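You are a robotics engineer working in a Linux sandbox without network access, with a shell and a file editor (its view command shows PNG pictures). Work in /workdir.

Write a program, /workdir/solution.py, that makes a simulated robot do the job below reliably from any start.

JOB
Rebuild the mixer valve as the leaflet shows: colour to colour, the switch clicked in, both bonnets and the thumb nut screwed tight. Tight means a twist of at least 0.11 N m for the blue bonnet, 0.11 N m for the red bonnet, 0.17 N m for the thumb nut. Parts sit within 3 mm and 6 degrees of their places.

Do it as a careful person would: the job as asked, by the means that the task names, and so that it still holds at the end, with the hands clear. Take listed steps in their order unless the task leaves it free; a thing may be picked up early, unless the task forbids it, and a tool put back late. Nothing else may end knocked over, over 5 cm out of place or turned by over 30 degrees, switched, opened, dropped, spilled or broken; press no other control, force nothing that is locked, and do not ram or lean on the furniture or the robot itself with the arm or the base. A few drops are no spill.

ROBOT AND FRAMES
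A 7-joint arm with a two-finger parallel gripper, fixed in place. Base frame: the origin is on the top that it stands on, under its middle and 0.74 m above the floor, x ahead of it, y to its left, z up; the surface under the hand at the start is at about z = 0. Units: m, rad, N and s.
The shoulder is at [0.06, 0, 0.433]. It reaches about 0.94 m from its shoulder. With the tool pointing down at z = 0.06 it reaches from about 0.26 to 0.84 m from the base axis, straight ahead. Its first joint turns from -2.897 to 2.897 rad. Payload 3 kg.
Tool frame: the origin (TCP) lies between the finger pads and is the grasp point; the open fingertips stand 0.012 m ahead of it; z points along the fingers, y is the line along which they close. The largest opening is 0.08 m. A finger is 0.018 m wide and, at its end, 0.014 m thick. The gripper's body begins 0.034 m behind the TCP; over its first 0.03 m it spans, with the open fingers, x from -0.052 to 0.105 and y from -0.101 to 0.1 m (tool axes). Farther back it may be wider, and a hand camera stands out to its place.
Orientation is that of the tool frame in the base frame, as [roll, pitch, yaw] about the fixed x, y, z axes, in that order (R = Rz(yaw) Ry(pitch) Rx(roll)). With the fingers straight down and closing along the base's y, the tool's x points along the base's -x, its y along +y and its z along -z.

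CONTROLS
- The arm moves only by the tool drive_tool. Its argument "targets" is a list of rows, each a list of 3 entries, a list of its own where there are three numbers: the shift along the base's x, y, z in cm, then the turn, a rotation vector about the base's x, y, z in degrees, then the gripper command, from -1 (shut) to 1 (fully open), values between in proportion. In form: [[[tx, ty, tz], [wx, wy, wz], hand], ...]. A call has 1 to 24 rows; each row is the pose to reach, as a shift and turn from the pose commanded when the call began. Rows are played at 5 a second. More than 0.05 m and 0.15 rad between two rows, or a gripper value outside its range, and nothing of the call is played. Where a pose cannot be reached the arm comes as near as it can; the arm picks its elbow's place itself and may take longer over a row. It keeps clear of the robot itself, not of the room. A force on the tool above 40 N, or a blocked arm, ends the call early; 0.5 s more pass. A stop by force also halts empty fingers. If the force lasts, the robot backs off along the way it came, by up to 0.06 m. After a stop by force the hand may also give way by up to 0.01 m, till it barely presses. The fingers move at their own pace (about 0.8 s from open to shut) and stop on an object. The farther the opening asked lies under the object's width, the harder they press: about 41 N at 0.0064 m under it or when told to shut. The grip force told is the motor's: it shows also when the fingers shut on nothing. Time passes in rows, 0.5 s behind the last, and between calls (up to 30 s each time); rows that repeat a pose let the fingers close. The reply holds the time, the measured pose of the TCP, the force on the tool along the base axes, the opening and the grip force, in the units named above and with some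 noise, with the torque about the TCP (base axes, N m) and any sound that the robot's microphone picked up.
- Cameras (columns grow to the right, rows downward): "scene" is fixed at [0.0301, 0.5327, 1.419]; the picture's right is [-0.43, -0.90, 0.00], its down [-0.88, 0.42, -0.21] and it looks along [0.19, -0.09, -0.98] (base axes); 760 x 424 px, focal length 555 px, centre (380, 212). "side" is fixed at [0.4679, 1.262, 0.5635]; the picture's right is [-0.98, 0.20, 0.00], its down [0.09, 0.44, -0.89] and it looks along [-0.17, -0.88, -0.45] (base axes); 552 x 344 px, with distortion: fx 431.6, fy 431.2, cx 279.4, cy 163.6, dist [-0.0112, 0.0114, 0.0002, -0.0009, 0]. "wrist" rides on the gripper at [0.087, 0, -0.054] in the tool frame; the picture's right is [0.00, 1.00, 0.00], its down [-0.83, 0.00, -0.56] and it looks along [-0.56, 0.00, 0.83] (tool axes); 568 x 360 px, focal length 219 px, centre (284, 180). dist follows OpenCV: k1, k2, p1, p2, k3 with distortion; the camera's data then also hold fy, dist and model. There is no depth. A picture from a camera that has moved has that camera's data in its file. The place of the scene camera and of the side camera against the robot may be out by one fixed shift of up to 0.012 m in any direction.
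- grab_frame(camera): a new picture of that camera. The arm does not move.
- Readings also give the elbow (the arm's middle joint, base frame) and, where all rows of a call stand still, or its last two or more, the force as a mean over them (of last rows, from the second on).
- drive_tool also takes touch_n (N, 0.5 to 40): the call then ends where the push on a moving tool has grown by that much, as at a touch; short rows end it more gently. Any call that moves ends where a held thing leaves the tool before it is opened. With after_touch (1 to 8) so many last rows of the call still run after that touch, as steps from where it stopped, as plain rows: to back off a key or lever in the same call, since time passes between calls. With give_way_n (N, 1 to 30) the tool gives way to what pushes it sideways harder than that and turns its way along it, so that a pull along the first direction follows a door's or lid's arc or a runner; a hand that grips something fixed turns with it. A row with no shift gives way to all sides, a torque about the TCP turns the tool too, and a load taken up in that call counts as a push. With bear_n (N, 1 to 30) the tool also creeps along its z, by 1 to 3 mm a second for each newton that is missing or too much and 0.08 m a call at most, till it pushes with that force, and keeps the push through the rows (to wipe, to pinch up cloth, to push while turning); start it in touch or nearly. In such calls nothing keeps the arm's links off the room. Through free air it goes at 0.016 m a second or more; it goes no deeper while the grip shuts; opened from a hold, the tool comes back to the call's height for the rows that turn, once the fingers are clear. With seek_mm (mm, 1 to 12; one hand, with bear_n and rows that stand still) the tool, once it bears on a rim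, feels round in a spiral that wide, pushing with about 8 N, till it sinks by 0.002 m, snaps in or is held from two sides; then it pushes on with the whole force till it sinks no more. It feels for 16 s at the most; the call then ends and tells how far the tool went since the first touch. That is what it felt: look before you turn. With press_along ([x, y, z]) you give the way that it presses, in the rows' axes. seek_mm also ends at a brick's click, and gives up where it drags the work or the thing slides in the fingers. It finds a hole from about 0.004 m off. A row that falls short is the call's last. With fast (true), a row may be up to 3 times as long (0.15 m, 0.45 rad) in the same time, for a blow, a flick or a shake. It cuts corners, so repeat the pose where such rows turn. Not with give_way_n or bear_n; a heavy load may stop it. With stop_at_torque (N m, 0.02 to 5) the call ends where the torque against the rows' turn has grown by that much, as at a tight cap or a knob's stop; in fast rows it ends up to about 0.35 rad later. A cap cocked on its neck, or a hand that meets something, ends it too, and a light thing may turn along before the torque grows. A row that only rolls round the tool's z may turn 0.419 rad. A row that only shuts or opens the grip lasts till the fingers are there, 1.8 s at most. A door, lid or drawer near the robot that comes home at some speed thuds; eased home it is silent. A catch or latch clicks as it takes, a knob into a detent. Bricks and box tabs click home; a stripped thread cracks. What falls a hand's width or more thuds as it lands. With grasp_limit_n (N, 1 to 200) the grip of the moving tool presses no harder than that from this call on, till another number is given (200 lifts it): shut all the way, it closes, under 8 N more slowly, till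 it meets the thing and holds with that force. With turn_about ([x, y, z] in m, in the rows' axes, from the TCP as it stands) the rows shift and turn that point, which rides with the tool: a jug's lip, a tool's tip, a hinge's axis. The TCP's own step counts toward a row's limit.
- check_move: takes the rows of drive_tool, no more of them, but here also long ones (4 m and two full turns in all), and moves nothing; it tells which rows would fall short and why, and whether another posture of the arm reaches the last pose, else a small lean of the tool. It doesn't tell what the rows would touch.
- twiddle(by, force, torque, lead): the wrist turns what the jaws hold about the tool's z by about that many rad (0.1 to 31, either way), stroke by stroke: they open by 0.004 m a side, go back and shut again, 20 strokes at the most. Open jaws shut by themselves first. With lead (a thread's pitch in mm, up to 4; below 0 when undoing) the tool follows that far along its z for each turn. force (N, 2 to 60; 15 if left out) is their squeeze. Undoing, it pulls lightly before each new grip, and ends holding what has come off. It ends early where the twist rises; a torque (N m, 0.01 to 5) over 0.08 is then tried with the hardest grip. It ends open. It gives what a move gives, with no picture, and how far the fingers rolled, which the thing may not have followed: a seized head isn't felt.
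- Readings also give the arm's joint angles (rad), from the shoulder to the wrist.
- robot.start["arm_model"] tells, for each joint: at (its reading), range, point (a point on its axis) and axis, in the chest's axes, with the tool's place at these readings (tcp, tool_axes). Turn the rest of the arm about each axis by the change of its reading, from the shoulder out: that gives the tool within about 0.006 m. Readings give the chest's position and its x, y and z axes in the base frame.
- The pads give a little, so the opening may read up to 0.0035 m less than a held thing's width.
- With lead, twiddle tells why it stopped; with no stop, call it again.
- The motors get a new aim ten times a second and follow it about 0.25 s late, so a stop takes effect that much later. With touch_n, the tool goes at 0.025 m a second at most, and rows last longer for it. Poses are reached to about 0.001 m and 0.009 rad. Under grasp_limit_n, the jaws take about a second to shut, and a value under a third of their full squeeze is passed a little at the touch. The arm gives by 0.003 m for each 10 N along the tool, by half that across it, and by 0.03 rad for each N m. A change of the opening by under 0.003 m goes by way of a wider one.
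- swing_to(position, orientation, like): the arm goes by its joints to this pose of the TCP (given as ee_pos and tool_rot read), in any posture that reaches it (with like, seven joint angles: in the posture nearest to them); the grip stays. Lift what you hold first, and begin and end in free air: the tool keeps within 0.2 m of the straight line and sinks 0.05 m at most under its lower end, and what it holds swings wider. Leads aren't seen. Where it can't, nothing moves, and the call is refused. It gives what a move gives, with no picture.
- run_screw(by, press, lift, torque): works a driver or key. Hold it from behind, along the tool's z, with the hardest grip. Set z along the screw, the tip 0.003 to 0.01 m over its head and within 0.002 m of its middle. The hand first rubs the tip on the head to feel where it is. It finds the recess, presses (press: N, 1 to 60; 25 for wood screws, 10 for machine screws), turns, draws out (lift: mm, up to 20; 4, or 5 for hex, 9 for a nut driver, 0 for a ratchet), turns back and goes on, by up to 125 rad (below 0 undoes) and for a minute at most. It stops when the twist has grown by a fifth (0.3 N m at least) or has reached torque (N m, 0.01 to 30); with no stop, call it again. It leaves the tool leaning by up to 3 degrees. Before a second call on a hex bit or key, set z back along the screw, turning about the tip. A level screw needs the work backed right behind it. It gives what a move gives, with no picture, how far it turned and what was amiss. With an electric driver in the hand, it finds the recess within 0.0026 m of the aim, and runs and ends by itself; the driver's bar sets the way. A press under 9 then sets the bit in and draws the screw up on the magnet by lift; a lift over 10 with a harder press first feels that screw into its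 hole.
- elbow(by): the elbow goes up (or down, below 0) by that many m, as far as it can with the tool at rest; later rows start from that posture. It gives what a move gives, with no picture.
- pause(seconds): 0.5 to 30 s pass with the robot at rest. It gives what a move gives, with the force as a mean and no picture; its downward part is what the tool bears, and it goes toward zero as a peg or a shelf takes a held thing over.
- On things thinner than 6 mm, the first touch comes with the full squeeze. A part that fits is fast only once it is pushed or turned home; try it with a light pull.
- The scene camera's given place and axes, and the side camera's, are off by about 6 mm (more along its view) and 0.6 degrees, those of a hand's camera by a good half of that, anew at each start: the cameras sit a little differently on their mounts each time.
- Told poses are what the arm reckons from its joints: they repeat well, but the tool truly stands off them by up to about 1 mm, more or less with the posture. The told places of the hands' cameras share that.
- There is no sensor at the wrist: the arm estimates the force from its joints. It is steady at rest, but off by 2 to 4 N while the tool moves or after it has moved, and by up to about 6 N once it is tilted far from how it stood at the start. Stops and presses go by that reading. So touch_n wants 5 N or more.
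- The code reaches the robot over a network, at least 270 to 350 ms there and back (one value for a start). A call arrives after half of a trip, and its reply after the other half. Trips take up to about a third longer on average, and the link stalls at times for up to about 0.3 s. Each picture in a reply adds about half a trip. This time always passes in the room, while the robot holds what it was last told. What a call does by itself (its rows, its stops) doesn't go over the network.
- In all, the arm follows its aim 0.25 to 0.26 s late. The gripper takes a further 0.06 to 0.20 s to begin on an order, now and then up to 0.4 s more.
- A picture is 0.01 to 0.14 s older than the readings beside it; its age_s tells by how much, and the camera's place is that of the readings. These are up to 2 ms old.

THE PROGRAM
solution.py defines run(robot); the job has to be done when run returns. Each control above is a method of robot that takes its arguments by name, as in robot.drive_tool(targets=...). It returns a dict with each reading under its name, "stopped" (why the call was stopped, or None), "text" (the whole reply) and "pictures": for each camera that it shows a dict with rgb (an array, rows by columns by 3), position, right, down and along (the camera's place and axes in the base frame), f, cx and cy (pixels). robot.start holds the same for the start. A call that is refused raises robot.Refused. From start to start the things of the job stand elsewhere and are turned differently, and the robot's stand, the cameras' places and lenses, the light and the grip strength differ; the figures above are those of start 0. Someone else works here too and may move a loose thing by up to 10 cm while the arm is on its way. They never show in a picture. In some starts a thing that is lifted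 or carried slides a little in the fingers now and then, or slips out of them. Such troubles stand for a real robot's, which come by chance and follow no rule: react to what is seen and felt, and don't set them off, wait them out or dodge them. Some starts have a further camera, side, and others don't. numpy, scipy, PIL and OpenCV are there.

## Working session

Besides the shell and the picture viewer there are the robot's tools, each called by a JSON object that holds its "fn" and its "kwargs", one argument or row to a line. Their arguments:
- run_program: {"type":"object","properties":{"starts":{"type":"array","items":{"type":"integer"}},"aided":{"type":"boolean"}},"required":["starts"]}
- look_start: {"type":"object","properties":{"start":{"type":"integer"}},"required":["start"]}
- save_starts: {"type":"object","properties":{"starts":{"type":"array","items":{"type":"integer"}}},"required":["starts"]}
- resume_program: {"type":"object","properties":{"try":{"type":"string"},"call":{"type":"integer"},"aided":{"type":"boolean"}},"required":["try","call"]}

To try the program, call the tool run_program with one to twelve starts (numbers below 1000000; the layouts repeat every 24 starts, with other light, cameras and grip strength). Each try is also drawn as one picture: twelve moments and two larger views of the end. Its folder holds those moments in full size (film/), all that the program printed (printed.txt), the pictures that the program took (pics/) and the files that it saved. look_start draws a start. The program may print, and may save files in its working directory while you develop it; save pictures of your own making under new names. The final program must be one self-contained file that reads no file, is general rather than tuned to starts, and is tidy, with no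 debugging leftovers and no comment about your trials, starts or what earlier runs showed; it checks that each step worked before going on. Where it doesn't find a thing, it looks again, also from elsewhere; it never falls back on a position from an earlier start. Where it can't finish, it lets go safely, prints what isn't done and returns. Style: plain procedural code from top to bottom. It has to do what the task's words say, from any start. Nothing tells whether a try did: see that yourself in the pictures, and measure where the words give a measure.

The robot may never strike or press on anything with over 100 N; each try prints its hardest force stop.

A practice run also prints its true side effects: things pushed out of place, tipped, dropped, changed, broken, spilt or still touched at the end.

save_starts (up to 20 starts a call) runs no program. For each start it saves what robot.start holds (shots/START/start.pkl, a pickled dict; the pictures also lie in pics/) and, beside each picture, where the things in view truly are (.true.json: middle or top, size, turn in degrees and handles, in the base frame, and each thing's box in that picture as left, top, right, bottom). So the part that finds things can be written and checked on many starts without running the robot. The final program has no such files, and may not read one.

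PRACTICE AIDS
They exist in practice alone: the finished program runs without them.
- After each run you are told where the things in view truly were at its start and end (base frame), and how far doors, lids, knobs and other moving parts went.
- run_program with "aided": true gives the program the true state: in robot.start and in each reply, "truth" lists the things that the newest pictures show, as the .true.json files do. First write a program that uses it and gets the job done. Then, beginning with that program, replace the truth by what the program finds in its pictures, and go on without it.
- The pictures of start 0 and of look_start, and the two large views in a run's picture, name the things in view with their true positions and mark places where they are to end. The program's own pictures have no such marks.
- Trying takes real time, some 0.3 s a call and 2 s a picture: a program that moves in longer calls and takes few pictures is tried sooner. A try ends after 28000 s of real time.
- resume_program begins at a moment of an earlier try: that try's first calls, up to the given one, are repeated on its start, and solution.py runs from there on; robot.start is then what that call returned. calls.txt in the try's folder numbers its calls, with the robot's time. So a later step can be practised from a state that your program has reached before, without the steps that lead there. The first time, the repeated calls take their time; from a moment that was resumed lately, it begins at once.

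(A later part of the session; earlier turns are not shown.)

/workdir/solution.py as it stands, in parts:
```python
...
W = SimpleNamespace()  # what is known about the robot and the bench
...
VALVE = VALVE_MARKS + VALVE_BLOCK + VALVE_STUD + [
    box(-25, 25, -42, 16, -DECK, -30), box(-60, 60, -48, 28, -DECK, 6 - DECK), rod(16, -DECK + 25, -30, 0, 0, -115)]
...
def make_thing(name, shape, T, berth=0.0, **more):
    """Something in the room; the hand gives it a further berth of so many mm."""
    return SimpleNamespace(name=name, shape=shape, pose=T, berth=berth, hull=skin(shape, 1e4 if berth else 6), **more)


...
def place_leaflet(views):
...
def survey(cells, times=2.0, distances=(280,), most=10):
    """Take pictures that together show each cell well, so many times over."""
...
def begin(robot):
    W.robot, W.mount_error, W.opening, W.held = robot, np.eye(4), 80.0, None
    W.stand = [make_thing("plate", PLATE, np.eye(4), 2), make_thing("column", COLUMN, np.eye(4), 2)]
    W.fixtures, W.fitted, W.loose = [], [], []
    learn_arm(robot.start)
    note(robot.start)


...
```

{"fn": "run_program", "kwargs": {
  "starts": [24,25,26,27,28,29,30,31,32,33,34,35],
  "aided": true
}}

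```text
start 24: the program ran to its end; ended at 52 s after 33 calls; force stops 0; side effects: none; picture: runs/008_start24/film.png
truly, at the start (base frame, m): ceramic sleeve middle [0.301, 0.427, 0.015], turned -117.0 degrees; white piston middle [0.533, 0.554, 0.009], turned -100.0 degrees; flow spring middle [0.543, 0.612, 0.009], turned -104.0 degrees; steel core middle [0.519, 0.367, 0.015], turned -145.0 degrees; brass tube middle [0.625, 0.456, 0.019], turned -106.0 degrees; blue coil middle [0.519, 0.29, 0.016], turned -161.0 degrees; ceramic sleeve middle [0.238, 0.389, 0.015], turned -104.0 degrees; white piston middle [0.165, 0.292, 0.009], turned -166.0 degrees; flow spring middle [0.059, 0.28, 0.009], turned -160.0 degrees; steel core middle [0.193, 0.382, 0.015], turned -135.0 degrees; brass tube middle [0.153, 0.21, 0.019], turned -132.0 degrees; red coil middle [0.478, 0.203, 0.016], turned -158.0 degrees; steel yoke middle [0.629, 0.377, 0.009], turned -145.0 degrees; cola tile middle [0.284, 0.05, 0.014], turned -133.0 degrees; blue bonnet middle [0.434, 0.453, 0.02], turned -151.0 degrees; red bonnet middle [0.298, 0.201, 0.02], turned -102.0 degrees
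truly, at the end (base frame, m): ceramic sleeve middle [0.301, 0.427, 0.015], turned -117.0 degrees; white piston middle [0.533, 0.554, 0.009], turned -100.0 degrees; flow spring middle [0.543, 0.612, 0.009], turned -104.0 degrees; steel core middle [0.519, 0.367, 0.015], turned -145.0 degrees; brass tube middle [0.625, 0.456, 0.019], turned -106.0 degrees; blue coil middle [0.519, 0.29, 0.016], turned -161.0 degrees; ceramic sleeve middle [0.238, 0.389, 0.015], turned -104.0 degrees; white piston middle [0.165, 0.292, 0.009], turned -166.0 degrees; flow spring middle [0.059, 0.28, 0.009], turned -160.0 degrees; steel core middle [0.193, 0.382, 0.015], turned -135.0 degrees; brass tube middle [0.153, 0.21, 0.019], turned -132.0 degrees; red coil middle [0.478, 0.203, 0.016], turned -158.0 degrees; steel yoke middle [0.629, 0.377, 0.009], turned -145.0 degrees; cola tile middle [0.284, 0.05, 0.014], turned -133.0 degrees; blue bonnet middle [0.434, 0.453, 0.02], turned -151.0 degrees; red bonnet middle [0.298, 0.201, 0.02], turned -102.0 degrees
1.2716333866119385
DEV valve [409.42 298.56  90.2 ] -134.93 [-0.7   0.9  -0.71  0.09 -0.14 -0.16] [-0.79  1.26 -2.39  0.18 -0.14  0.11] 0.5988585525493518
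34.77675533294678
66.97768902778625 9 51.5
grab_frame 16 24.646087408065796
swing_to 17 38.84985113143921

start 25: the program ran to its end; ended at 45 s after 30 calls; force stops 0; side effects: none; picture: runs/008_start25/film.png
truly, at the start (base frame, m): ceramic sleeve middle [0.675, -0.418, 0.015], turned 167.0 degrees; white piston middle [0.731, -0.357, 0.009], turned 116.0 degrees; flow spring middle [0.692, -0.363, 0.009], turned 175.0 degrees; steel core middle [0.652, -0.448, 0.015], turned 115.0 degrees; brass tube middle [0.809, -0.401, 0.019], turned 124.0 degrees; blue coil middle [0.455, -0.446, 0.016], turned 162.0 degrees; ceramic sleeve middle [0.58, -0.139, 0.015], turned 106.0 degrees; white piston middle [0.325, -0.152, 0.009], turned 108.0 degrees; flow spring middle [0.264, -0.048, 0.009], turned 169.0 degrees; steel core middle [0.336, -0.068, 0.015], turned 124.0 degrees; brass tube middle [0.423, -0.089, 0.019], turned 102.0 degrees; red coil middle [0.464, -0.193, 0.016], turned 162.0 degrees; steel yoke middle [0.607, -0.492, 0.009], turned 117.0 degrees; cola tile middle [0.193, -0.072, 0.014], turned 109.0 degrees; blue bonnet middle [0.654, -0.254, 0.02], turned 99.0 degrees; red bonnet middle [0.381, -0.175, 0.02], turned 104.0 degrees
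truly, at the end (base frame, m): ceramic sleeve middle [0.675, -0.418, 0.015], turned 167.0 degrees; white piston middle [0.731, -0.357, 0.009], turned 116.0 degrees; flow spring middle [0.692, -0.363, 0.009], turned 175.0 degrees; steel core middle [0.652, -0.448, 0.015], turned 115.0 degrees; brass tube middle [0.809, -0.401, 0.019], turned 124.0 degrees; blue coil middle [0.455, -0.446, 0.016], turned 162.0 degrees; ceramic sleeve middle [0.58, -0.139, 0.015], turned 106.0 degrees; white piston middle [0.325, -0.152, 0.009], turned 108.0 degrees; flow spring middle [0.264, -0.048, 0.009], turned 169.0 degrees; steel core middle [0.336, -0.068, 0.015], turned 124.0 degrees; brass tube middle [0.423, -0.089, 0.019], turned 102.0 degrees; red coil middle [0.464, -0.193, 0.016], turned 162.0 degrees; steel yoke middle [0.607, -0.492, 0.009], turned 117.0 degrees; cola tile middle [0.193, -0.072, 0.014], turned 109.0 degrees; blue bonnet middle [0.654, -0.254, 0.02], turned 99.0 degrees; red bonnet middle [0.381, -0.175, 0.02], turned 104.0 degrees
1.7431821823120117
DEV valve [ 440.69 -337.59   89.94] 135.02 [ 0.38 -0.57  3.7  -0.27 -0.31 -0.18] [-0.56  0.64  4.59  0.35  0.28 -0.29] 0.7325861929561562
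31.72153949737549
59.19861078262329 8 44.7
grab_frame 15 23.371728658676147
swing_to 15 31.922855138778687

start 26: the program ran to its end; ended at 49 s after 30 calls; force stops 0; side effects: none; picture: runs/008_start26/film.png
truly, at the start (base frame, m): ceramic sleeve middle [0.678, 0.286, 0.015], turned 156.0 degrees; white piston middle [0.669, 0.249, 0.009], turned -141.0 degrees; flow spring middle [0.715, 0.267, 0.009], turned 156.0 degrees; steel core middle [0.606, 0.325, 0.015], turned 142.0 degrees; brass tube middle [0.795, 0.257, 0.019], turned -168.0 degrees; blue coil middle [0.649, 0.134, 0.016], turned -163.0 degrees; ceramic sleeve middle [0.295, 0.164, 0.015], turned -168.0 degrees; white piston middle [0.203, 0.187, 0.009], turned -161.0 degrees; flow spring middle [0.146, 0.286, 0.009], turned -153.0 degrees; steel core middle [0.307, 0.219, 0.015], turned -157.0 degrees; brass tube middle [0.203, 0.236, 0.019], turned -151.0 degrees; red coil middle [0.447, 0.189, 0.016], turned 164.0 degrees; steel yoke middle [0.756, 0.122, 0.009], turned 169.0 degrees; cola tile middle [0.298, 0.019, 0.014], turned 149.0 degrees; blue bonnet middle [0.594, 0.267, 0.02], turned -165.0 degrees; red bonnet middle [0.487, 0.338, 0.02], turned -173.0 degrees
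truly, at the end (base frame, m): ceramic sleeve middle [0.678, 0.286, 0.015], turned 156.0 degrees; white piston middle [0.669, 0.249, 0.009], turned -141.0 degrees; flow spring middle [0.715, 0.267, 0.009], turned 156.0 degrees; steel core middle [0.606, 0.325, 0.015], turned 142.0 degrees; brass tube middle [0.795, 0.257, 0.019], turned -168.0 degrees; blue coil middle [0.649, 0.134, 0.016], turned -163.0 degrees; ceramic sleeve middle [0.295, 0.164, 0.015], turned -168.0 degrees; white piston middle [0.203, 0.187, 0.009], turned -161.0 degrees; flow spring middle [0.146, 0.286, 0.009], turned -153.0 degrees; steel core middle [0.307, 0.219, 0.015], turned -157.0 degrees; brass tube middle [0.203, 0.236, 0.019], turned -151.0 degrees; red coil middle [0.447, 0.189, 0.016], turned 164.0 degrees; steel yoke middle [0.756, 0.122, 0.009], turned 169.0 degrees; cola tile middle [0.298, 0.019, 0.014], turned 149.0 degrees; blue bonnet middle [0.594, 0.267, 0.02], turned -165.0 degrees; red bonnet middle [0.487, 0.338, 0.02], turned -173.0 degrees
2.0847060680389404
DEV valve [500.58 122.47  90.37] -179.84 [ 0.92 -5.99 -1.11 -0.36  0.25 -0.36] [-0.5  -6.93  0.13 -0.69  0.85 -0.84] 0.7031485439098909
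31.299915552139282
65.8699140548706 8 48.7
grab_frame 15 24.43532657623291
swing_to 15 37.397685050964355

start 27: the program ran to its end; ended at 48 s after 30 calls; force stops 0; side effects: none; picture: runs/008_start27/film.png
truly, at the start (base frame, m): ceramic sleeve middle [0.692, 0.142, 0.015], turned -146.0 degrees; white piston middle [0.648, 0.164, 0.009], turned -172.0 degrees; flow spring middle [0.812, 0.093, 0.009], turned -143.0 degrees; steel core middle [0.714, 0.234, 0.015], turned 166.0 degrees; brass tube middle [0.738, 0.049, 0.019], turned 172.0 degrees; blue coil middle [0.69, -0.001, 0.016], turned 177.0 degrees; ceramic sleeve middle [0.432, 0.188, 0.015], turned 160.0 degrees; white piston middle [0.288, 0.141, 0.009], turned -171.0 degrees; flow spring middle [0.205, 0.248, 0.009], turned 153.0 degrees; steel core middle [0.313, -0.003, 0.015], turned -158.0 degrees; brass tube middle [0.176, 0.062, 0.019], turned -144.0 degrees; red coil middle [0.41, 0.137, 0.016], turned -150.0 degrees; steel yoke middle [0.747, -0.081, 0.009], turned 169.0 degrees; cola tile middle [0.275, -0.043, 0.014], turned 150.0 degrees; blue bonnet middle [0.652, 0.085, 0.02], turned -165.0 degrees; red bonnet middle [0.318, 0.094, 0.02], turned 149.0 degrees
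truly, at the end (base frame, m): ceramic sleeve middle [0.692, 0.142, 0.015], turned -146.0 degrees; white piston middle [0.648, 0.164, 0.009], turned -172.0 degrees; flow spring middle [0.812, 0.093, 0.009], turned -143.0 degrees; steel core middle [0.714, 0.234, 0.015], turned 166.0 degrees; brass tube middle [0.738, 0.049, 0.019], turned 172.0 degrees; blue coil middle [0.69, -0.001, 0.016], turned 177.0 degrees; ceramic sleeve middle [0.432, 0.188, 0.015], turned 160.0 degrees; white piston middle [0.288, 0.141, 0.009], turned -171.0 degrees; flow spring middle [0.205, 0.248, 0.009], turned 153.0 degrees; steel core middle [0.313, -0.003, 0.015], turned -158.0 degrees; brass tube middle [0.176, 0.062, 0.019], turned -144.0 degrees; red coil middle [0.41, 0.137, 0.016], turned -150.0 degrees; steel yoke middle [0.747, -0.081, 0.009], turned 169.0 degrees; cola tile middle [0.275, -0.043, 0.014], turned 150.0 degrees; blue bonnet middle [0.652, 0.085, 0.02], turned -165.0 degrees; red bonnet middle [0.318, 0.094, 0.02], turned 149.0 degrees
2.186565399169922
DEV valve [498.98  21.36  90.55] 179.79 [ 0.84 -2.97 -1.88 -0.06  0.11  0.59] [ 1.53 -3.45 -1.71 -0.24 -0.16  0.76] 0.6829428715643158
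29.25742745399475
63.081992387771606 8 47.2
grab_frame 15 22.437885284423828
swing_to 15 36.6352961063385

start 28: the program ran to its end; ended at 47 s after 30 calls; force stops 0; side effects: none; picture: runs/008_start28/film.png
truly, at the start (base frame, m): ceramic sleeve middle [0.506, 0.17, 0.015], turned -179.0 degrees; white piston middle [0.614, 0.341, 0.009], turned 171.0 degrees; flow spring middle [0.744, 0.283, 0.009], turned 163.0 degrees; steel core middle [0.555, 0.25, 0.015], turned -146.0 degrees; brass tube middle [0.707, 0.335, 0.019], turned -160.0 degrees; blue coil middle [0.525, 0.091, 0.016], turned 148.0 degrees; ceramic sleeve middle [0.312, 0.323, 0.015], turned -173.0 degrees; white piston middle [0.232, 0.257, 0.009], turned 168.0 degrees; flow spring middle [0.077, 0.317, 0.009], turned 158.0 degrees; steel core middle [0.158, 0.068, 0.015], turned 161.0 degrees; brass tube middle [0.216, 0.297, 0.019], turned 178.0 degrees; red coil middle [0.319, 0.207, 0.016], turned 172.0 degrees; steel yoke middle [0.659, 0.123, 0.009], turned -157.0 degrees; cola tile middle [0.215, 0.215, 0.014], turned -157.0 degrees; blue bonnet middle [0.458, 0.298, 0.02], turned 146.0 degrees; red bonnet middle [0.359, 0.295, 0.02], turned -170.0 degrees
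truly, at the end (base frame, m): ceramic sleeve middle [0.506, 0.17, 0.015], turned -179.0 degrees; white piston middle [0.614, 0.341, 0.009], turned 171.0 degrees; flow spring middle [0.744, 0.283, 0.009], turned 163.0 degrees; steel core middle [0.555, 0.25, 0.015], turned -146.0 degrees; brass tube middle [0.707, 0.335, 0.019], turned -160.0 degrees; blue coil middle [0.525, 0.091, 0.016], turned 148.0 degrees; ceramic sleeve middle [0.312, 0.323, 0.015], turned -173.0 degrees; white piston middle [0.232, 0.257, 0.009], turned 168.0 degrees; flow spring middle [0.077, 0.317, 0.009], turned 158.0 degrees; steel core middle [0.158, 0.068, 0.015], turned 161.0 degrees; brass tube middle [0.216, 0.297, 0.019], turned 178.0 degrees; red coil middle [0.319, 0.207, 0.016], turned 172.0 degrees; steel yoke middle [0.659, 0.123, 0.009], turned -157.0 degrees; cola tile middle [0.215, 0.215, 0.014], turned -157.0 degrees; blue bonnet middle [0.458, 0.298, 0.02], turned 146.0 degrees; red bonnet middle [0.359, 0.295, 0.02], turned -170.0 degrees
1.9974102973937988
DEV valve [399.41 121.37  90.25] -179.93 [ 1.42 -0.82  3.47 -0.58  0.04 -0.37] [ 1.51 -1.24  5.97 -0.56  0.1  -0.49] 0.7194762042850584
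30.014376401901245
62.44808030128479 8 45.8
grab_frame 15 25.595181465148926
swing_to 15 33.06263780593872

start 29: the program ran to its end; ended at 52 s after 31 calls; force stops 0; side effects: none; picture: runs/008_start29/film.png
truly, at the start (base frame, m): ceramic sleeve middle [0.529, -0.307, 0.015], turned 105.0 degrees; white piston middle [0.529, -0.36, 0.009], turned 116.0 degrees; flow spring middle [0.586, -0.357, 0.009], turned 117.0 degrees; steel core middle [0.546, -0.44, 0.015], turned 149.0 degrees; brass tube middle [0.464, -0.53, 0.019], turned 154.0 degrees; blue coil middle [0.431, -0.373, 0.016], turned 139.0 degrees; ceramic sleeve middle [0.393, -0.234, 0.015], turned 170.0 degrees; white piston middle [0.319, -0.102, 0.009], turned 100.0 degrees; flow spring middle [0.197, -0.158, 0.009], turned 163.0 degrees; steel core middle [0.219, -0.119, 0.015], turned 148.0 degrees; brass tube middle [0.197, -0.049, 0.019], turned 133.0 degrees; red coil middle [0.284, -0.315, 0.016], turned 143.0 degrees; steel yoke middle [0.518, -0.519, 0.009], turned 142.0 degrees; cola tile middle [0.073, -0.266, 0.014], turned 101.0 degrees; blue bonnet middle [0.401, -0.446, 0.02], turned 168.0 degrees; red bonnet middle [0.31, -0.248, 0.02], turned 156.0 degrees
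truly, at the end (base frame, m): ceramic sleeve middle [0.529, -0.307, 0.015], turned 105.0 degrees; white piston middle [0.529, -0.36, 0.009], turned 116.0 degrees; flow spring middle [0.586, -0.357, 0.009], turned 117.0 degrees; steel core middle [0.546, -0.44, 0.015], turned 149.0 degrees; brass tube middle [0.464, -0.53, 0.019], turned 154.0 degrees; blue coil middle [0.431, -0.373, 0.016], turned 139.0 degrees; ceramic sleeve middle [0.393, -0.234, 0.015], turned 170.0 degrees; white piston middle [0.319, -0.102, 0.009], turned 100.0 degrees; flow spring middle [0.197, -0.158, 0.009], turned 163.0 degrees; steel core middle [0.219, -0.119, 0.015], turned 148.0 degrees; brass tube middle [0.197, -0.049, 0.019], turned 133.0 degrees; red coil middle [0.284, -0.315, 0.016], turned 143.0 degrees; steel yoke middle [0.518, -0.519, 0.009], turned 142.0 degrees; cola tile middle [0.073, -0.266, 0.014], turned 101.0 degrees; blue bonnet middle [0.401, -0.446, 0.02], turned 168.0 degrees; red bonnet middle [0.31, -0.248, 0.02], turned 156.0 degrees
1.0293574333190918
DEV valve [ 333.6  -373.71   90.66] 135.07 [ 0.97 -0.43  0.36  0.26 -0.79 -0.34] [ 0.16 -0.18 -0.39  0.23 -0.55 -0.2 ] 0.7381740878117524
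29.83995509147644
57.61981391906738 8 51.1
swing_to 16 34.47073483467102
grab_frame 15 20.110097885131836

start 30: the program ran to its end; ended at 59 s after 37 calls; force stops 0; side effects: none; picture: runs/008_start30/film.png
truly, at the start (base frame, m): ceramic sleeve middle [0.549, 0.202, 0.015], turned -153.0 degrees; white piston middle [0.624, 0.017, 0.009], turned 173.0 degrees; flow spring middle [0.698, 0.149, 0.009], turned 170.0 degrees; steel core middle [0.7, 0.092, 0.015], turned -154.0 degrees; brass tube middle [0.768, 0.038, 0.019], turned 173.0 degrees; blue coil middle [0.608, -0.045, 0.016], turned -156.0 degrees; ceramic sleeve middle [0.325, 0.168, 0.015], turned -146.0 degrees; white piston middle [0.347, 0.096, 0.009], turned -156.0 degrees; flow spring middle [0.304, 0.205, 0.009], turned -172.0 degrees; steel core middle [0.382, 0.124, 0.015], turned 166.0 degrees; brass tube middle [0.316, -0.022, 0.019], turned 164.0 degrees; red coil middle [0.409, 0.026, 0.016], turned -148.0 degrees; steel yoke middle [0.763, -0.015, 0.009], turned 158.0 degrees; cola tile middle [0.17, -0.059, 0.014], turned -158.0 degrees; blue bonnet middle [0.559, 0.143, 0.02], turned -179.0 degrees; red bonnet middle [0.428, 0.105, 0.02], turned -169.0 degrees
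truly, at the end (base frame, m): ceramic sleeve middle [0.549, 0.202, 0.015], turned -153.0 degrees; white piston middle [0.624, 0.017, 0.009], turned 173.0 degrees; flow spring middle [0.698, 0.149, 0.009], turned 170.0 degrees; steel core middle [0.7, 0.092, 0.015], turned -154.0 degrees; brass tube middle [0.768, 0.038, 0.019], turned 173.0 degrees; blue coil middle [0.608, -0.045, 0.016], turned -156.0 degrees; ceramic sleeve middle [0.325, 0.168, 0.015], turned -146.0 degrees; white piston middle [0.347, 0.096, 0.009], turned -156.0 degrees; flow spring middle [0.304, 0.205, 0.009], turned -172.0 degrees; steel core middle [0.382, 0.124, 0.015], turned 166.0 degrees; brass tube middle [0.316, -0.022, 0.019], turned 164.0 degrees; red coil middle [0.409, 0.026, 0.016], turned -148.0 degrees; steel yoke middle [0.763, -0.015, 0.009], turned 158.0 degrees; cola tile middle [0.17, -0.059, 0.014], turned -158.0 degrees; blue bonnet middle [0.559, 0.143, 0.02], turned -179.0 degrees; red bonnet middle [0.428, 0.105, 0.02], turned -169.0 degrees
1.0003609657287598
DEV valve [501.57 -29.39  89.52] -179.55 [ 0.61 -1.96  4.02 -0.57 -0.29  0.03] [ 0.18 -2.82  6.76 -0.64  0.02 -0.48] 0.5035094492857792
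30.064800024032593
66.37133288383484 10 58.2
grab_frame 17 22.530561923980713
swing_to 20 40.892765283584595

start 31: the program ran to its end; ended at 47 s after 30 calls; force stops 0; side effects: none; picture: runs/008_start31/film.png
truly, at the start (base frame, m): ceramic sleeve middle [0.644, 0.248, 0.015], turned 176.0 degrees; white piston middle [0.701, 0.252, 0.009], turned 145.0 degrees; flow spring middle [0.78, 0.2, 0.009], turned 180.0 degrees; steel core middle [0.649, 0.155, 0.015], turned 158.0 degrees; brass tube middle [0.795, 0.095, 0.019], turned 178.0 degrees; blue coil middle [0.719, 0.012, 0.016], turned -173.0 degrees; ceramic sleeve middle [0.479, 0.12, 0.015], turned 145.0 degrees; white piston middle [0.425, 0.283, 0.009], turned 153.0 degrees; flow spring middle [0.263, 0.226, 0.009], turned -174.0 degrees; steel core middle [0.45, 0.232, 0.015], turned -157.0 degrees; brass tube middle [0.338, 0.209, 0.019], turned 171.0 degrees; red coil middle [0.389, 0.04, 0.016], turned 162.0 degrees; steel yoke middle [0.77, -0.052, 0.009], turned 175.0 degrees; cola tile middle [0.362, 0.126, 0.014], turned -178.0 degrees; blue bonnet middle [0.735, 0.19, 0.02], turned 151.0 degrees; red bonnet middle [0.525, 0.276, 0.02], turned -171.0 degrees
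truly, at the end (base frame, m): ceramic sleeve middle [0.644, 0.248, 0.015], turned 176.0 degrees; white piston middle [0.701, 0.252, 0.009], turned 145.0 degrees; flow spring middle [0.78, 0.2, 0.009], turned 180.0 degrees; steel core middle [0.649, 0.155, 0.015], turned 158.0 degrees; brass tube middle [0.795, 0.095, 0.019], turned 178.0 degrees; blue coil middle [0.719, 0.012, 0.016], turned -173.0 degrees; ceramic sleeve middle [0.479, 0.12, 0.015], turned 145.0 degrees; white piston middle [0.425, 0.283, 0.009], turned 153.0 degrees; flow spring middle [0.263, 0.226, 0.009], turned -174.0 degrees; steel core middle [0.45, 0.232, 0.015], turned -157.0 degrees; brass tube middle [0.338, 0.209, 0.019], turned 171.0 degrees; red coil middle [0.389, 0.04, 0.016], turned 162.0 degrees; steel yoke middle [0.77, -0.052, 0.009], turned 175.0 degrees; cola tile middle [0.362, 0.126, 0.014], turned -178.0 degrees; blue bonnet middle [0.735, 0.19, 0.02], turned 151.0 degrees; red bonnet middle [0.525, 0.276, 0.02], turned -171.0 degrees
1.0035676956176758
DEV valve [550.36  71.13  89.22] 179.93 [ 0.06 -1.25  6.01 -0.12  0.11  0.12] [-0.07  0.27  6.92  0.45  0.27  0.49] 0.649953213617738
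27.46138024330139
54.7632622718811 8 46.6
grab_frame 15 20.8470561504364
swing_to 15 31.24463963508606

start 32: the program ran to its end; ended at 49 s after 31 calls; force stops 0; side effects: none; picture: runs/008_start32/film.png
truly, at the start (base frame, m): ceramic sleeve middle [0.514, 0.206, 0.015], turned 169.0 degrees; white piston middle [0.747, 0.102, 0.009], turned -168.0 degrees; flow spring middle [0.699, 0.098, 0.009], turned -153.0 degrees; steel core middle [0.6, 0.05, 0.015], turned 164.0 degrees; brass tube middle [0.772, 0.062, 0.019], turned -164.0 degrees; blue coil middle [0.612, -0.034, 0.016], turned -171.0 degrees; ceramic sleeve middle [0.355, 0.151, 0.015], turned 157.0 degrees; white piston middle [0.357, 0.031, 0.009], turned 145.0 degrees; flow spring middle [0.27, 0.128, 0.009], turned -172.0 degrees; steel core middle [0.404, 0.139, 0.015], turned -175.0 degrees; brass tube middle [0.284, 0.175, 0.019], turned 168.0 degrees; red coil middle [0.43, 0.036, 0.016], turned 177.0 degrees; steel yoke middle [0.755, -0.002, 0.009], turned 159.0 degrees; cola tile middle [0.209, -0.062, 0.014], turned 153.0 degrees; blue bonnet middle [0.564, 0.105, 0.02], turned 160.0 degrees; red bonnet middle [0.462, 0.152, 0.02], turned 163.0 degrees
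truly, at the end (base frame, m): ceramic sleeve middle [0.514, 0.206, 0.015], turned 169.0 degrees; white piston middle [0.747, 0.102, 0.009], turned -168.0 degrees; flow spring middle [0.699, 0.098, 0.009], turned -153.0 degrees; steel core middle [0.6, 0.05, 0.015], turned 164.0 degrees; brass tube middle [0.772, 0.062, 0.019], turned -164.0 degrees; blue coil middle [0.612, -0.034, 0.016], turned -171.0 degrees; ceramic sleeve middle [0.355, 0.151, 0.015], turned 157.0 degrees; flow spring middle [0.27, 0.128, 0.009], turned -172.0 degrees; steel core middle [0.404, 0.139, 0.015], turned -175.0 degrees; brass tube middle [0.284, 0.175, 0.019], turned 168.0 degrees; red coil middle [0.43, 0.036, 0.016], turned 177.0 degrees; steel yoke middle [0.755, -0.002, 0.009], turned 159.0 degrees; cola tile middle [0.209, -0.062, 0.014], turned 153.0 degrees; blue bonnet middle [0.564, 0.105, 0.02], turned 160.0 degrees; red bonnet middle [0.462, 0.152, 0.02], turned 163.0 degrees; thumb nut middle [0.848, -0.006, 0.007], turned 167.0 degrees
1.0846500396728516
DEV valve [500.13 -28.83  90.08] -179.95 [ 4.5  -1.37 -2.62  0.26  0.11 -0.21] [ 4.15 -0.62 -5.46  0.2   0.33 -0.21] 0.6848597373190839
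29.707545518875122
54.989747047424316 8 48.7
grab_frame 15 19.68688440322876
swing_to 16 32.52929735183716

start 33: the program ran to its end; ended at 50 s after 30 calls; force stops 0; side effects: none; picture: runs/008_start33/film.png
truly, at the start (base frame, m): ceramic sleeve middle [0.572, 0.237, 0.015], turned -163.0 degrees; white piston middle [0.735, 0.111, 0.009], turned -155.0 degrees; flow spring middle [0.863, 0.126, 0.009], turned 151.0 degrees; steel core middle [0.719, 0.226, 0.015], turned -174.0 degrees; brass tube middle [0.757, 0.243, 0.019], turned -174.0 degrees; blue coil middle [0.524, -0.036, 0.016], turned 177.0 degrees; ceramic sleeve middle [0.315, 0.154, 0.015], turned -148.0 degrees; white piston middle [0.301, 0.205, 0.009], turned 180.0 degrees; flow spring middle [0.225, 0.228, 0.009], turned -177.0 degrees; steel core middle [0.397, 0.073, 0.015], turned -148.0 degrees; brass tube middle [0.198, 0.076, 0.019], turned 175.0 degrees; red coil middle [0.367, -0.039, 0.016], turned -145.0 degrees; steel yoke middle [0.669, -0.044, 0.009], turned 177.0 degrees; cola tile middle [0.193, 0.029, 0.014], turned 171.0 degrees; blue bonnet middle [0.665, 0.125, 0.02], turned 142.0 degrees; red bonnet middle [0.371, 0.121, 0.02], turned 171.0 degrees
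truly, at the end (base frame, m): ceramic sleeve middle [0.572, 0.237, 0.015], turned -163.0 degrees; white piston middle [0.735, 0.111, 0.009], turned -155.0 degrees; flow spring middle [0.863, 0.126, 0.009], turned 151.0 degrees; steel core middle [0.719, 0.226, 0.015], turned -174.0 degrees; brass tube middle [0.757, 0.243, 0.019], turned -174.0 degrees; blue coil middle [0.524, -0.036, 0.016], turned 177.0 degrees; ceramic sleeve middle [0.315, 0.154, 0.015], turned -148.0 degrees; white piston middle [0.301, 0.205, 0.009], turned 180.0 degrees; flow spring middle [0.225, 0.228, 0.009], turned -177.0 degrees; steel core middle [0.397, 0.073, 0.015], turned -148.0 degrees; brass tube middle [0.198, 0.076, 0.019], turned 175.0 degrees; red coil middle [0.367, -0.039, 0.016], turned -145.0 degrees; steel yoke middle [0.669, -0.044, 0.009], turned 177.0 degrees; cola tile middle [0.193, 0.029, 0.014], turned 171.0 degrees; blue bonnet middle [0.665, 0.125, 0.02], turned 142.0 degrees; red bonnet middle [0.371, 0.121, 0.02], turned 171.0 degrees
1.0589714050292969
DEV valve [500.11  22.52  89.33] -179.99 [-2.82  0.95  2.3  -0.01  0.3  -0.59] [-2.33  0.54  2.52 -0.04  0.02 -0.44] 0.7381784217087977
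30.322832345962524
62.30046606063843 8 49.1
grab_frame 15 24.42619013786316
swing_to 15 34.985514402389526

start 34: the program ran to its end; ended at 57 s after 33 calls; force stops 0; side effects: none; picture: runs/008_start34/film.png
truly, at the start (base frame, m): ceramic sleeve middle [0.663, 0.125, 0.015], turned 151.0 degrees; white piston middle [0.671, 0.202, 0.009], turned 153.0 degrees; flow spring middle [0.709, 0.225, 0.009], turned 168.0 degrees; steel core middle [0.73, 0.06, 0.015], turned 154.0 degrees; brass tube middle [0.715, 0.183, 0.019], turned 180.0 degrees; blue coil middle [0.59, -0.015, 0.016], turned -150.0 degrees; ceramic sleeve middle [0.448, 0.212, 0.015], turned 161.0 degrees; white piston middle [0.203, 0.011, 0.009], turned 165.0 degrees; flow spring middle [0.211, 0.139, 0.009], turned -151.0 degrees; steel core middle [0.403, 0.038, 0.015], turned -147.0 degrees; brass tube middle [0.308, 0.053, 0.019], turned 170.0 degrees; red coil middle [0.316, -0.003, 0.016], turned -156.0 degrees; steel yoke middle [0.741, -0.046, 0.009], turned 179.0 degrees; cola tile middle [0.186, 0.078, 0.014], turned -141.0 degrees; blue bonnet middle [0.595, 0.103, 0.02], turned 158.0 degrees; red bonnet middle [0.409, -0.04, 0.02], turned 147.0 degrees
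truly, at the end (base frame, m): ceramic sleeve middle [0.663, 0.125, 0.015], turned 151.0 degrees; white piston middle [0.671, 0.202, 0.009], turned 153.0 degrees; flow spring middle [0.709, 0.225, 0.009], turned 168.0 degrees; steel core middle [0.73, 0.06, 0.015], turned 154.0 degrees; brass tube middle [0.715, 0.183, 0.019], turned 180.0 degrees; blue coil middle [0.59, -0.015, 0.016], turned -150.0 degrees; ceramic sleeve middle [0.448, 0.212, 0.015], turned 161.0 degrees; white piston middle [0.203, 0.011, 0.009], turned 165.0 degrees; flow spring middle [0.211, 0.139, 0.009], turned -151.0 degrees; steel core middle [0.403, 0.038, 0.015], turned -147.0 degrees; brass tube middle [0.308, 0.053, 0.019], turned 170.0 degrees; red coil middle [0.316, -0.003, 0.016], turned -156.0 degrees; steel yoke middle [0.741, -0.046, 0.009], turned 179.0 degrees; cola tile middle [0.186, 0.078, 0.014], turned -141.0 degrees; blue bonnet middle [0.595, 0.103, 0.02], turned 158.0 degrees; red bonnet middle [0.409, -0.04, 0.02], turned 147.0 degrees
1.8597865104675293
DEV valve [500.97 -28.23  90.57] 179.99 [ 0.45  1.24  1.4   0.23 -0.62  0.12] [ 0.65  1.11 -0.09 -0.12 -0.79  0.2 ] 0.7211358766591817
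33.41427516937256
73.58944869041443 9 56.4
grab_frame 16 26.679388999938965
swing_to 17 42.49460530281067

start 35: the program ran to its end; ended at 50 s after 30 calls; force stops 0; side effects: none; picture: runs/008_start35/film.png
truly, at the start (base frame, m): ceramic sleeve middle [0.552, -0.138, 0.015], turned 97.0 degrees; white piston middle [0.615, -0.136, 0.009], turned 130.0 degrees; flow spring middle [0.608, -0.242, 0.009], turned 169.0 degrees; steel core middle [0.416, -0.29, 0.015], turned 144.0 degrees; brass tube middle [0.641, -0.318, 0.019], turned 157.0 degrees; blue coil middle [0.458, -0.181, 0.016], turned 133.0 degrees; ceramic sleeve middle [0.45, -0.048, 0.015], turned 131.0 degrees; white piston middle [0.394, 0.076, 0.009], turned 130.0 degrees; flow spring middle [0.236, 0.111, 0.009], turned 110.0 degrees; steel core middle [0.296, -0.074, 0.015], turned 128.0 degrees; brass tube middle [0.325, 0.158, 0.019], turned 140.0 degrees; red coil middle [0.253, -0.106, 0.016], turned 160.0 degrees; steel yoke middle [0.551, -0.391, 0.009], turned 111.0 degrees; cola tile middle [0.232, 0.058, 0.014], turned 111.0 degrees; blue bonnet middle [0.539, -0.255, 0.02], turned 124.0 degrees; red bonnet middle [0.347, -0.016, 0.02], turned 107.0 degrees
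truly, at the end (base frame, m): ceramic sleeve middle [0.552, -0.138, 0.015], turned 97.0 degrees; white piston middle [0.615, -0.136, 0.009], turned 130.0 degrees; flow spring middle [0.608, -0.242, 0.009], turned 169.0 degrees; steel core middle [0.416, -0.29, 0.015], turned 144.0 degrees; brass tube middle [0.641, -0.318, 0.019], turned 157.0 degrees; blue coil middle [0.458, -0.181, 0.016], turned 133.0 degrees; ceramic sleeve middle [0.45, -0.048, 0.015], turned 131.0 degrees; white piston middle [0.394, 0.076, 0.009], turned 130.0 degrees; flow spring middle [0.236, 0.111, 0.009], turned 110.0 degrees; steel core middle [0.296, -0.074, 0.015], turned 128.0 degrees; brass tube middle [0.325, 0.158, 0.019], turned 140.0 degrees; red coil middle [0.253, -0.106, 0.016], turned 160.0 degrees; steel yoke middle [0.551, -0.391, 0.009], turned 111.0 degrees; cola tile middle [0.232, 0.058, 0.014], turned 111.0 degrees; blue bonnet middle [0.539, -0.255, 0.02], turned 124.0 degrees; red bonnet middle [0.347, -0.016, 0.02], turned 107.0 degrees
1.5055968761444092
DEV valve [ 369.66 -196.86   89.96] 135.25 [ 1.31  2.71 -0.58  0.12 -0.22 -0.29] [ 0.14  3.11 -2.24  0.24  0.49 -0.79] 0.7523333403098913
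36.08120608329773
64.5665352344513 8 49.5
swing_to 15 36.48952269554138
grab_frame 15 24.621757984161377
```

```bash
cd /workdir; cat > tools/data.py <<'E'
import sys,pickle,glob,time; sys.path[:0]=['/workdir','/workdir/tools']
import solution as S
from solution import *
np.set_printoptions(precision=2,suppress=True,linewidth=170)
NAMES={'ceramic sleeve':'sleeve','white piston':'piston','flow spring':'spring','steel core':'core','brass tube':'tube','steel yoke':'yoke','cola tile':'tile','thumb nut':'nut'}
def load(path):
    d=pickle.load(open(path,'rb'))
    class R: start=d['start']
    begin(R); W.mount_error=d['mount']; W.valve=make_thing('valve',VALVE,d['valve'])
    old=S.spot_leaflet; S.spot_leaflet=lambda v:(d['leaflet'],1); place_leaflet([]); S.spot_leaflet=old
    for v in d['cal']+d['views']: v.rgb=v.rgb.astype(np.float32)
    W.view=d['views'][-1]
    T={}
    for t in d['truth']:
        for x in (t['things'] if isinstance(t,dict) else t or []):
            T[(NAMES.get(x['name'],x['name']),tuple(np.round(np.array(x['centre'])*1000)))]=x
    d['true']=[(k[0],np.array(k[1]),np.radians(x['yaw'])) for k,x in T.items()]
    return d
def files(): return sorted(glob.glob('/workdir/runs/*/survey.pkl'),key=lambda p:int(p.split('start')[1].split('/')[0]))
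def bgr(v): return np.ascontiguousarray(v.rgb[...,::-1].clip(0,255).astype(np.uint8))
E
python3 - <<'E'
import sys; sys.path.insert(0,'/workdir/tools')
from data import *
for f in files():
    d=load(f); print(f,len(d['true']),sorted(set(t[0] for t in d['true']))if len(d['true'])!=17 else '',['%.1f'%v.grain for v in d['views'][:2]])
d=load('runs/008_start30/survey.pkl')
ims=[bgr(v) for v in d['views']+d['cal'][:2]]
cv2.imwrite('tmp/a.png',np.vstack([np.hstack(ims[i*3:i*3+3]) for i in range(4)]))
E
```

```text
/workdir/runs/008_start24/survey.pkl 16 ['blue bonnet', 'blue coil', 'core', 'piston', 'red bonnet', 'red coil', 'sleeve', 'spring', 'tile', 'tube', 'yoke'] ['1.8', '1.9']
/workdir/runs/008_start25/survey.pkl 16 ['blue bonnet', 'blue coil', 'core', 'piston', 'red bonnet', 'red coil', 'sleeve', 'spring', 'tile', 'tube', 'yoke'] ['1.4', '1.3']
/workdir/runs/008_start26/survey.pkl 16 ['blue bonnet', 'blue coil', 'core', 'piston', 'red bonnet', 'red coil', 'sleeve', 'spring', 'tile', 'tube', 'yoke'] ['1.3', '1.1']
/workdir/runs/008_start27/survey.pkl 16 ['blue bonnet', 'blue coil', 'core', 'piston', 'red bonnet', 'red coil', 'sleeve', 'spring', 'tile', 'tube', 'yoke'] ['1.9', '2.0']
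/workdir/runs/008_start28/survey.pkl 16 ['blue bonnet', 'blue coil', 'core', 'piston', 'red bonnet', 'red coil', 'sleeve', 'spring', 'tile', 'tube', 'yoke'] ['1.0', '0.9']
/workdir/runs/008_start29/survey.pkl 16 ['blue bonnet', 'blue coil', 'core', 'piston', 'red bonnet', 'red coil', 'sleeve', 'spring', 'tile', 'tube', 'yoke'] ['1.0', '1.0']
/workdir/runs/008_start30/survey.pkl 16 ['blue bonnet', 'blue coil', 'core', 'piston', 'red bonnet', 'red coil', 'sleeve', 'spring', 'tile', 'tube', 'yoke'] ['0.9', '0.9']
/workdir/runs/008_start31/survey.pkl 16 ['blue bonnet', 'blue coil', 'core', 'piston', 'red bonnet', 'red coil', 'sleeve', 'spring', 'tile', 'tube', 'yoke'] ['1.5', '1.4']
/workdir/runs/008_start32/survey.pkl 16 ['blue bonnet', 'blue coil', 'core', 'piston', 'red bonnet', 'red coil', 'sleeve', 'spring', 'tile', 'tube', 'yoke'] ['0.8', '0.8']
/workdir/runs/008_start33/survey.pkl 16 ['blue bonnet', 'blue coil', 'core', 'piston', 'red bonnet', 'red coil', 'sleeve', 'spring', 'tile', 'tube', 'yoke'] ['1.0', '1.0']
/workdir/runs/008_start34/survey.pkl 16 ['blue bonnet', 'blue coil', 'core', 'piston', 'red bonnet', 'red coil', 'sleeve', 'spring', 'tile', 'tube', 'yoke'] ['1.0', '0.9']
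/workdir/runs/008_start35/survey.pkl 16 ['blue bonnet', 'blue coil', 'core', 'piston', 'red bonnet', 'red coil', 'sleeve', 'spring', 'tile', 'tube', 'yoke'] ['0.9', '0.8']
```

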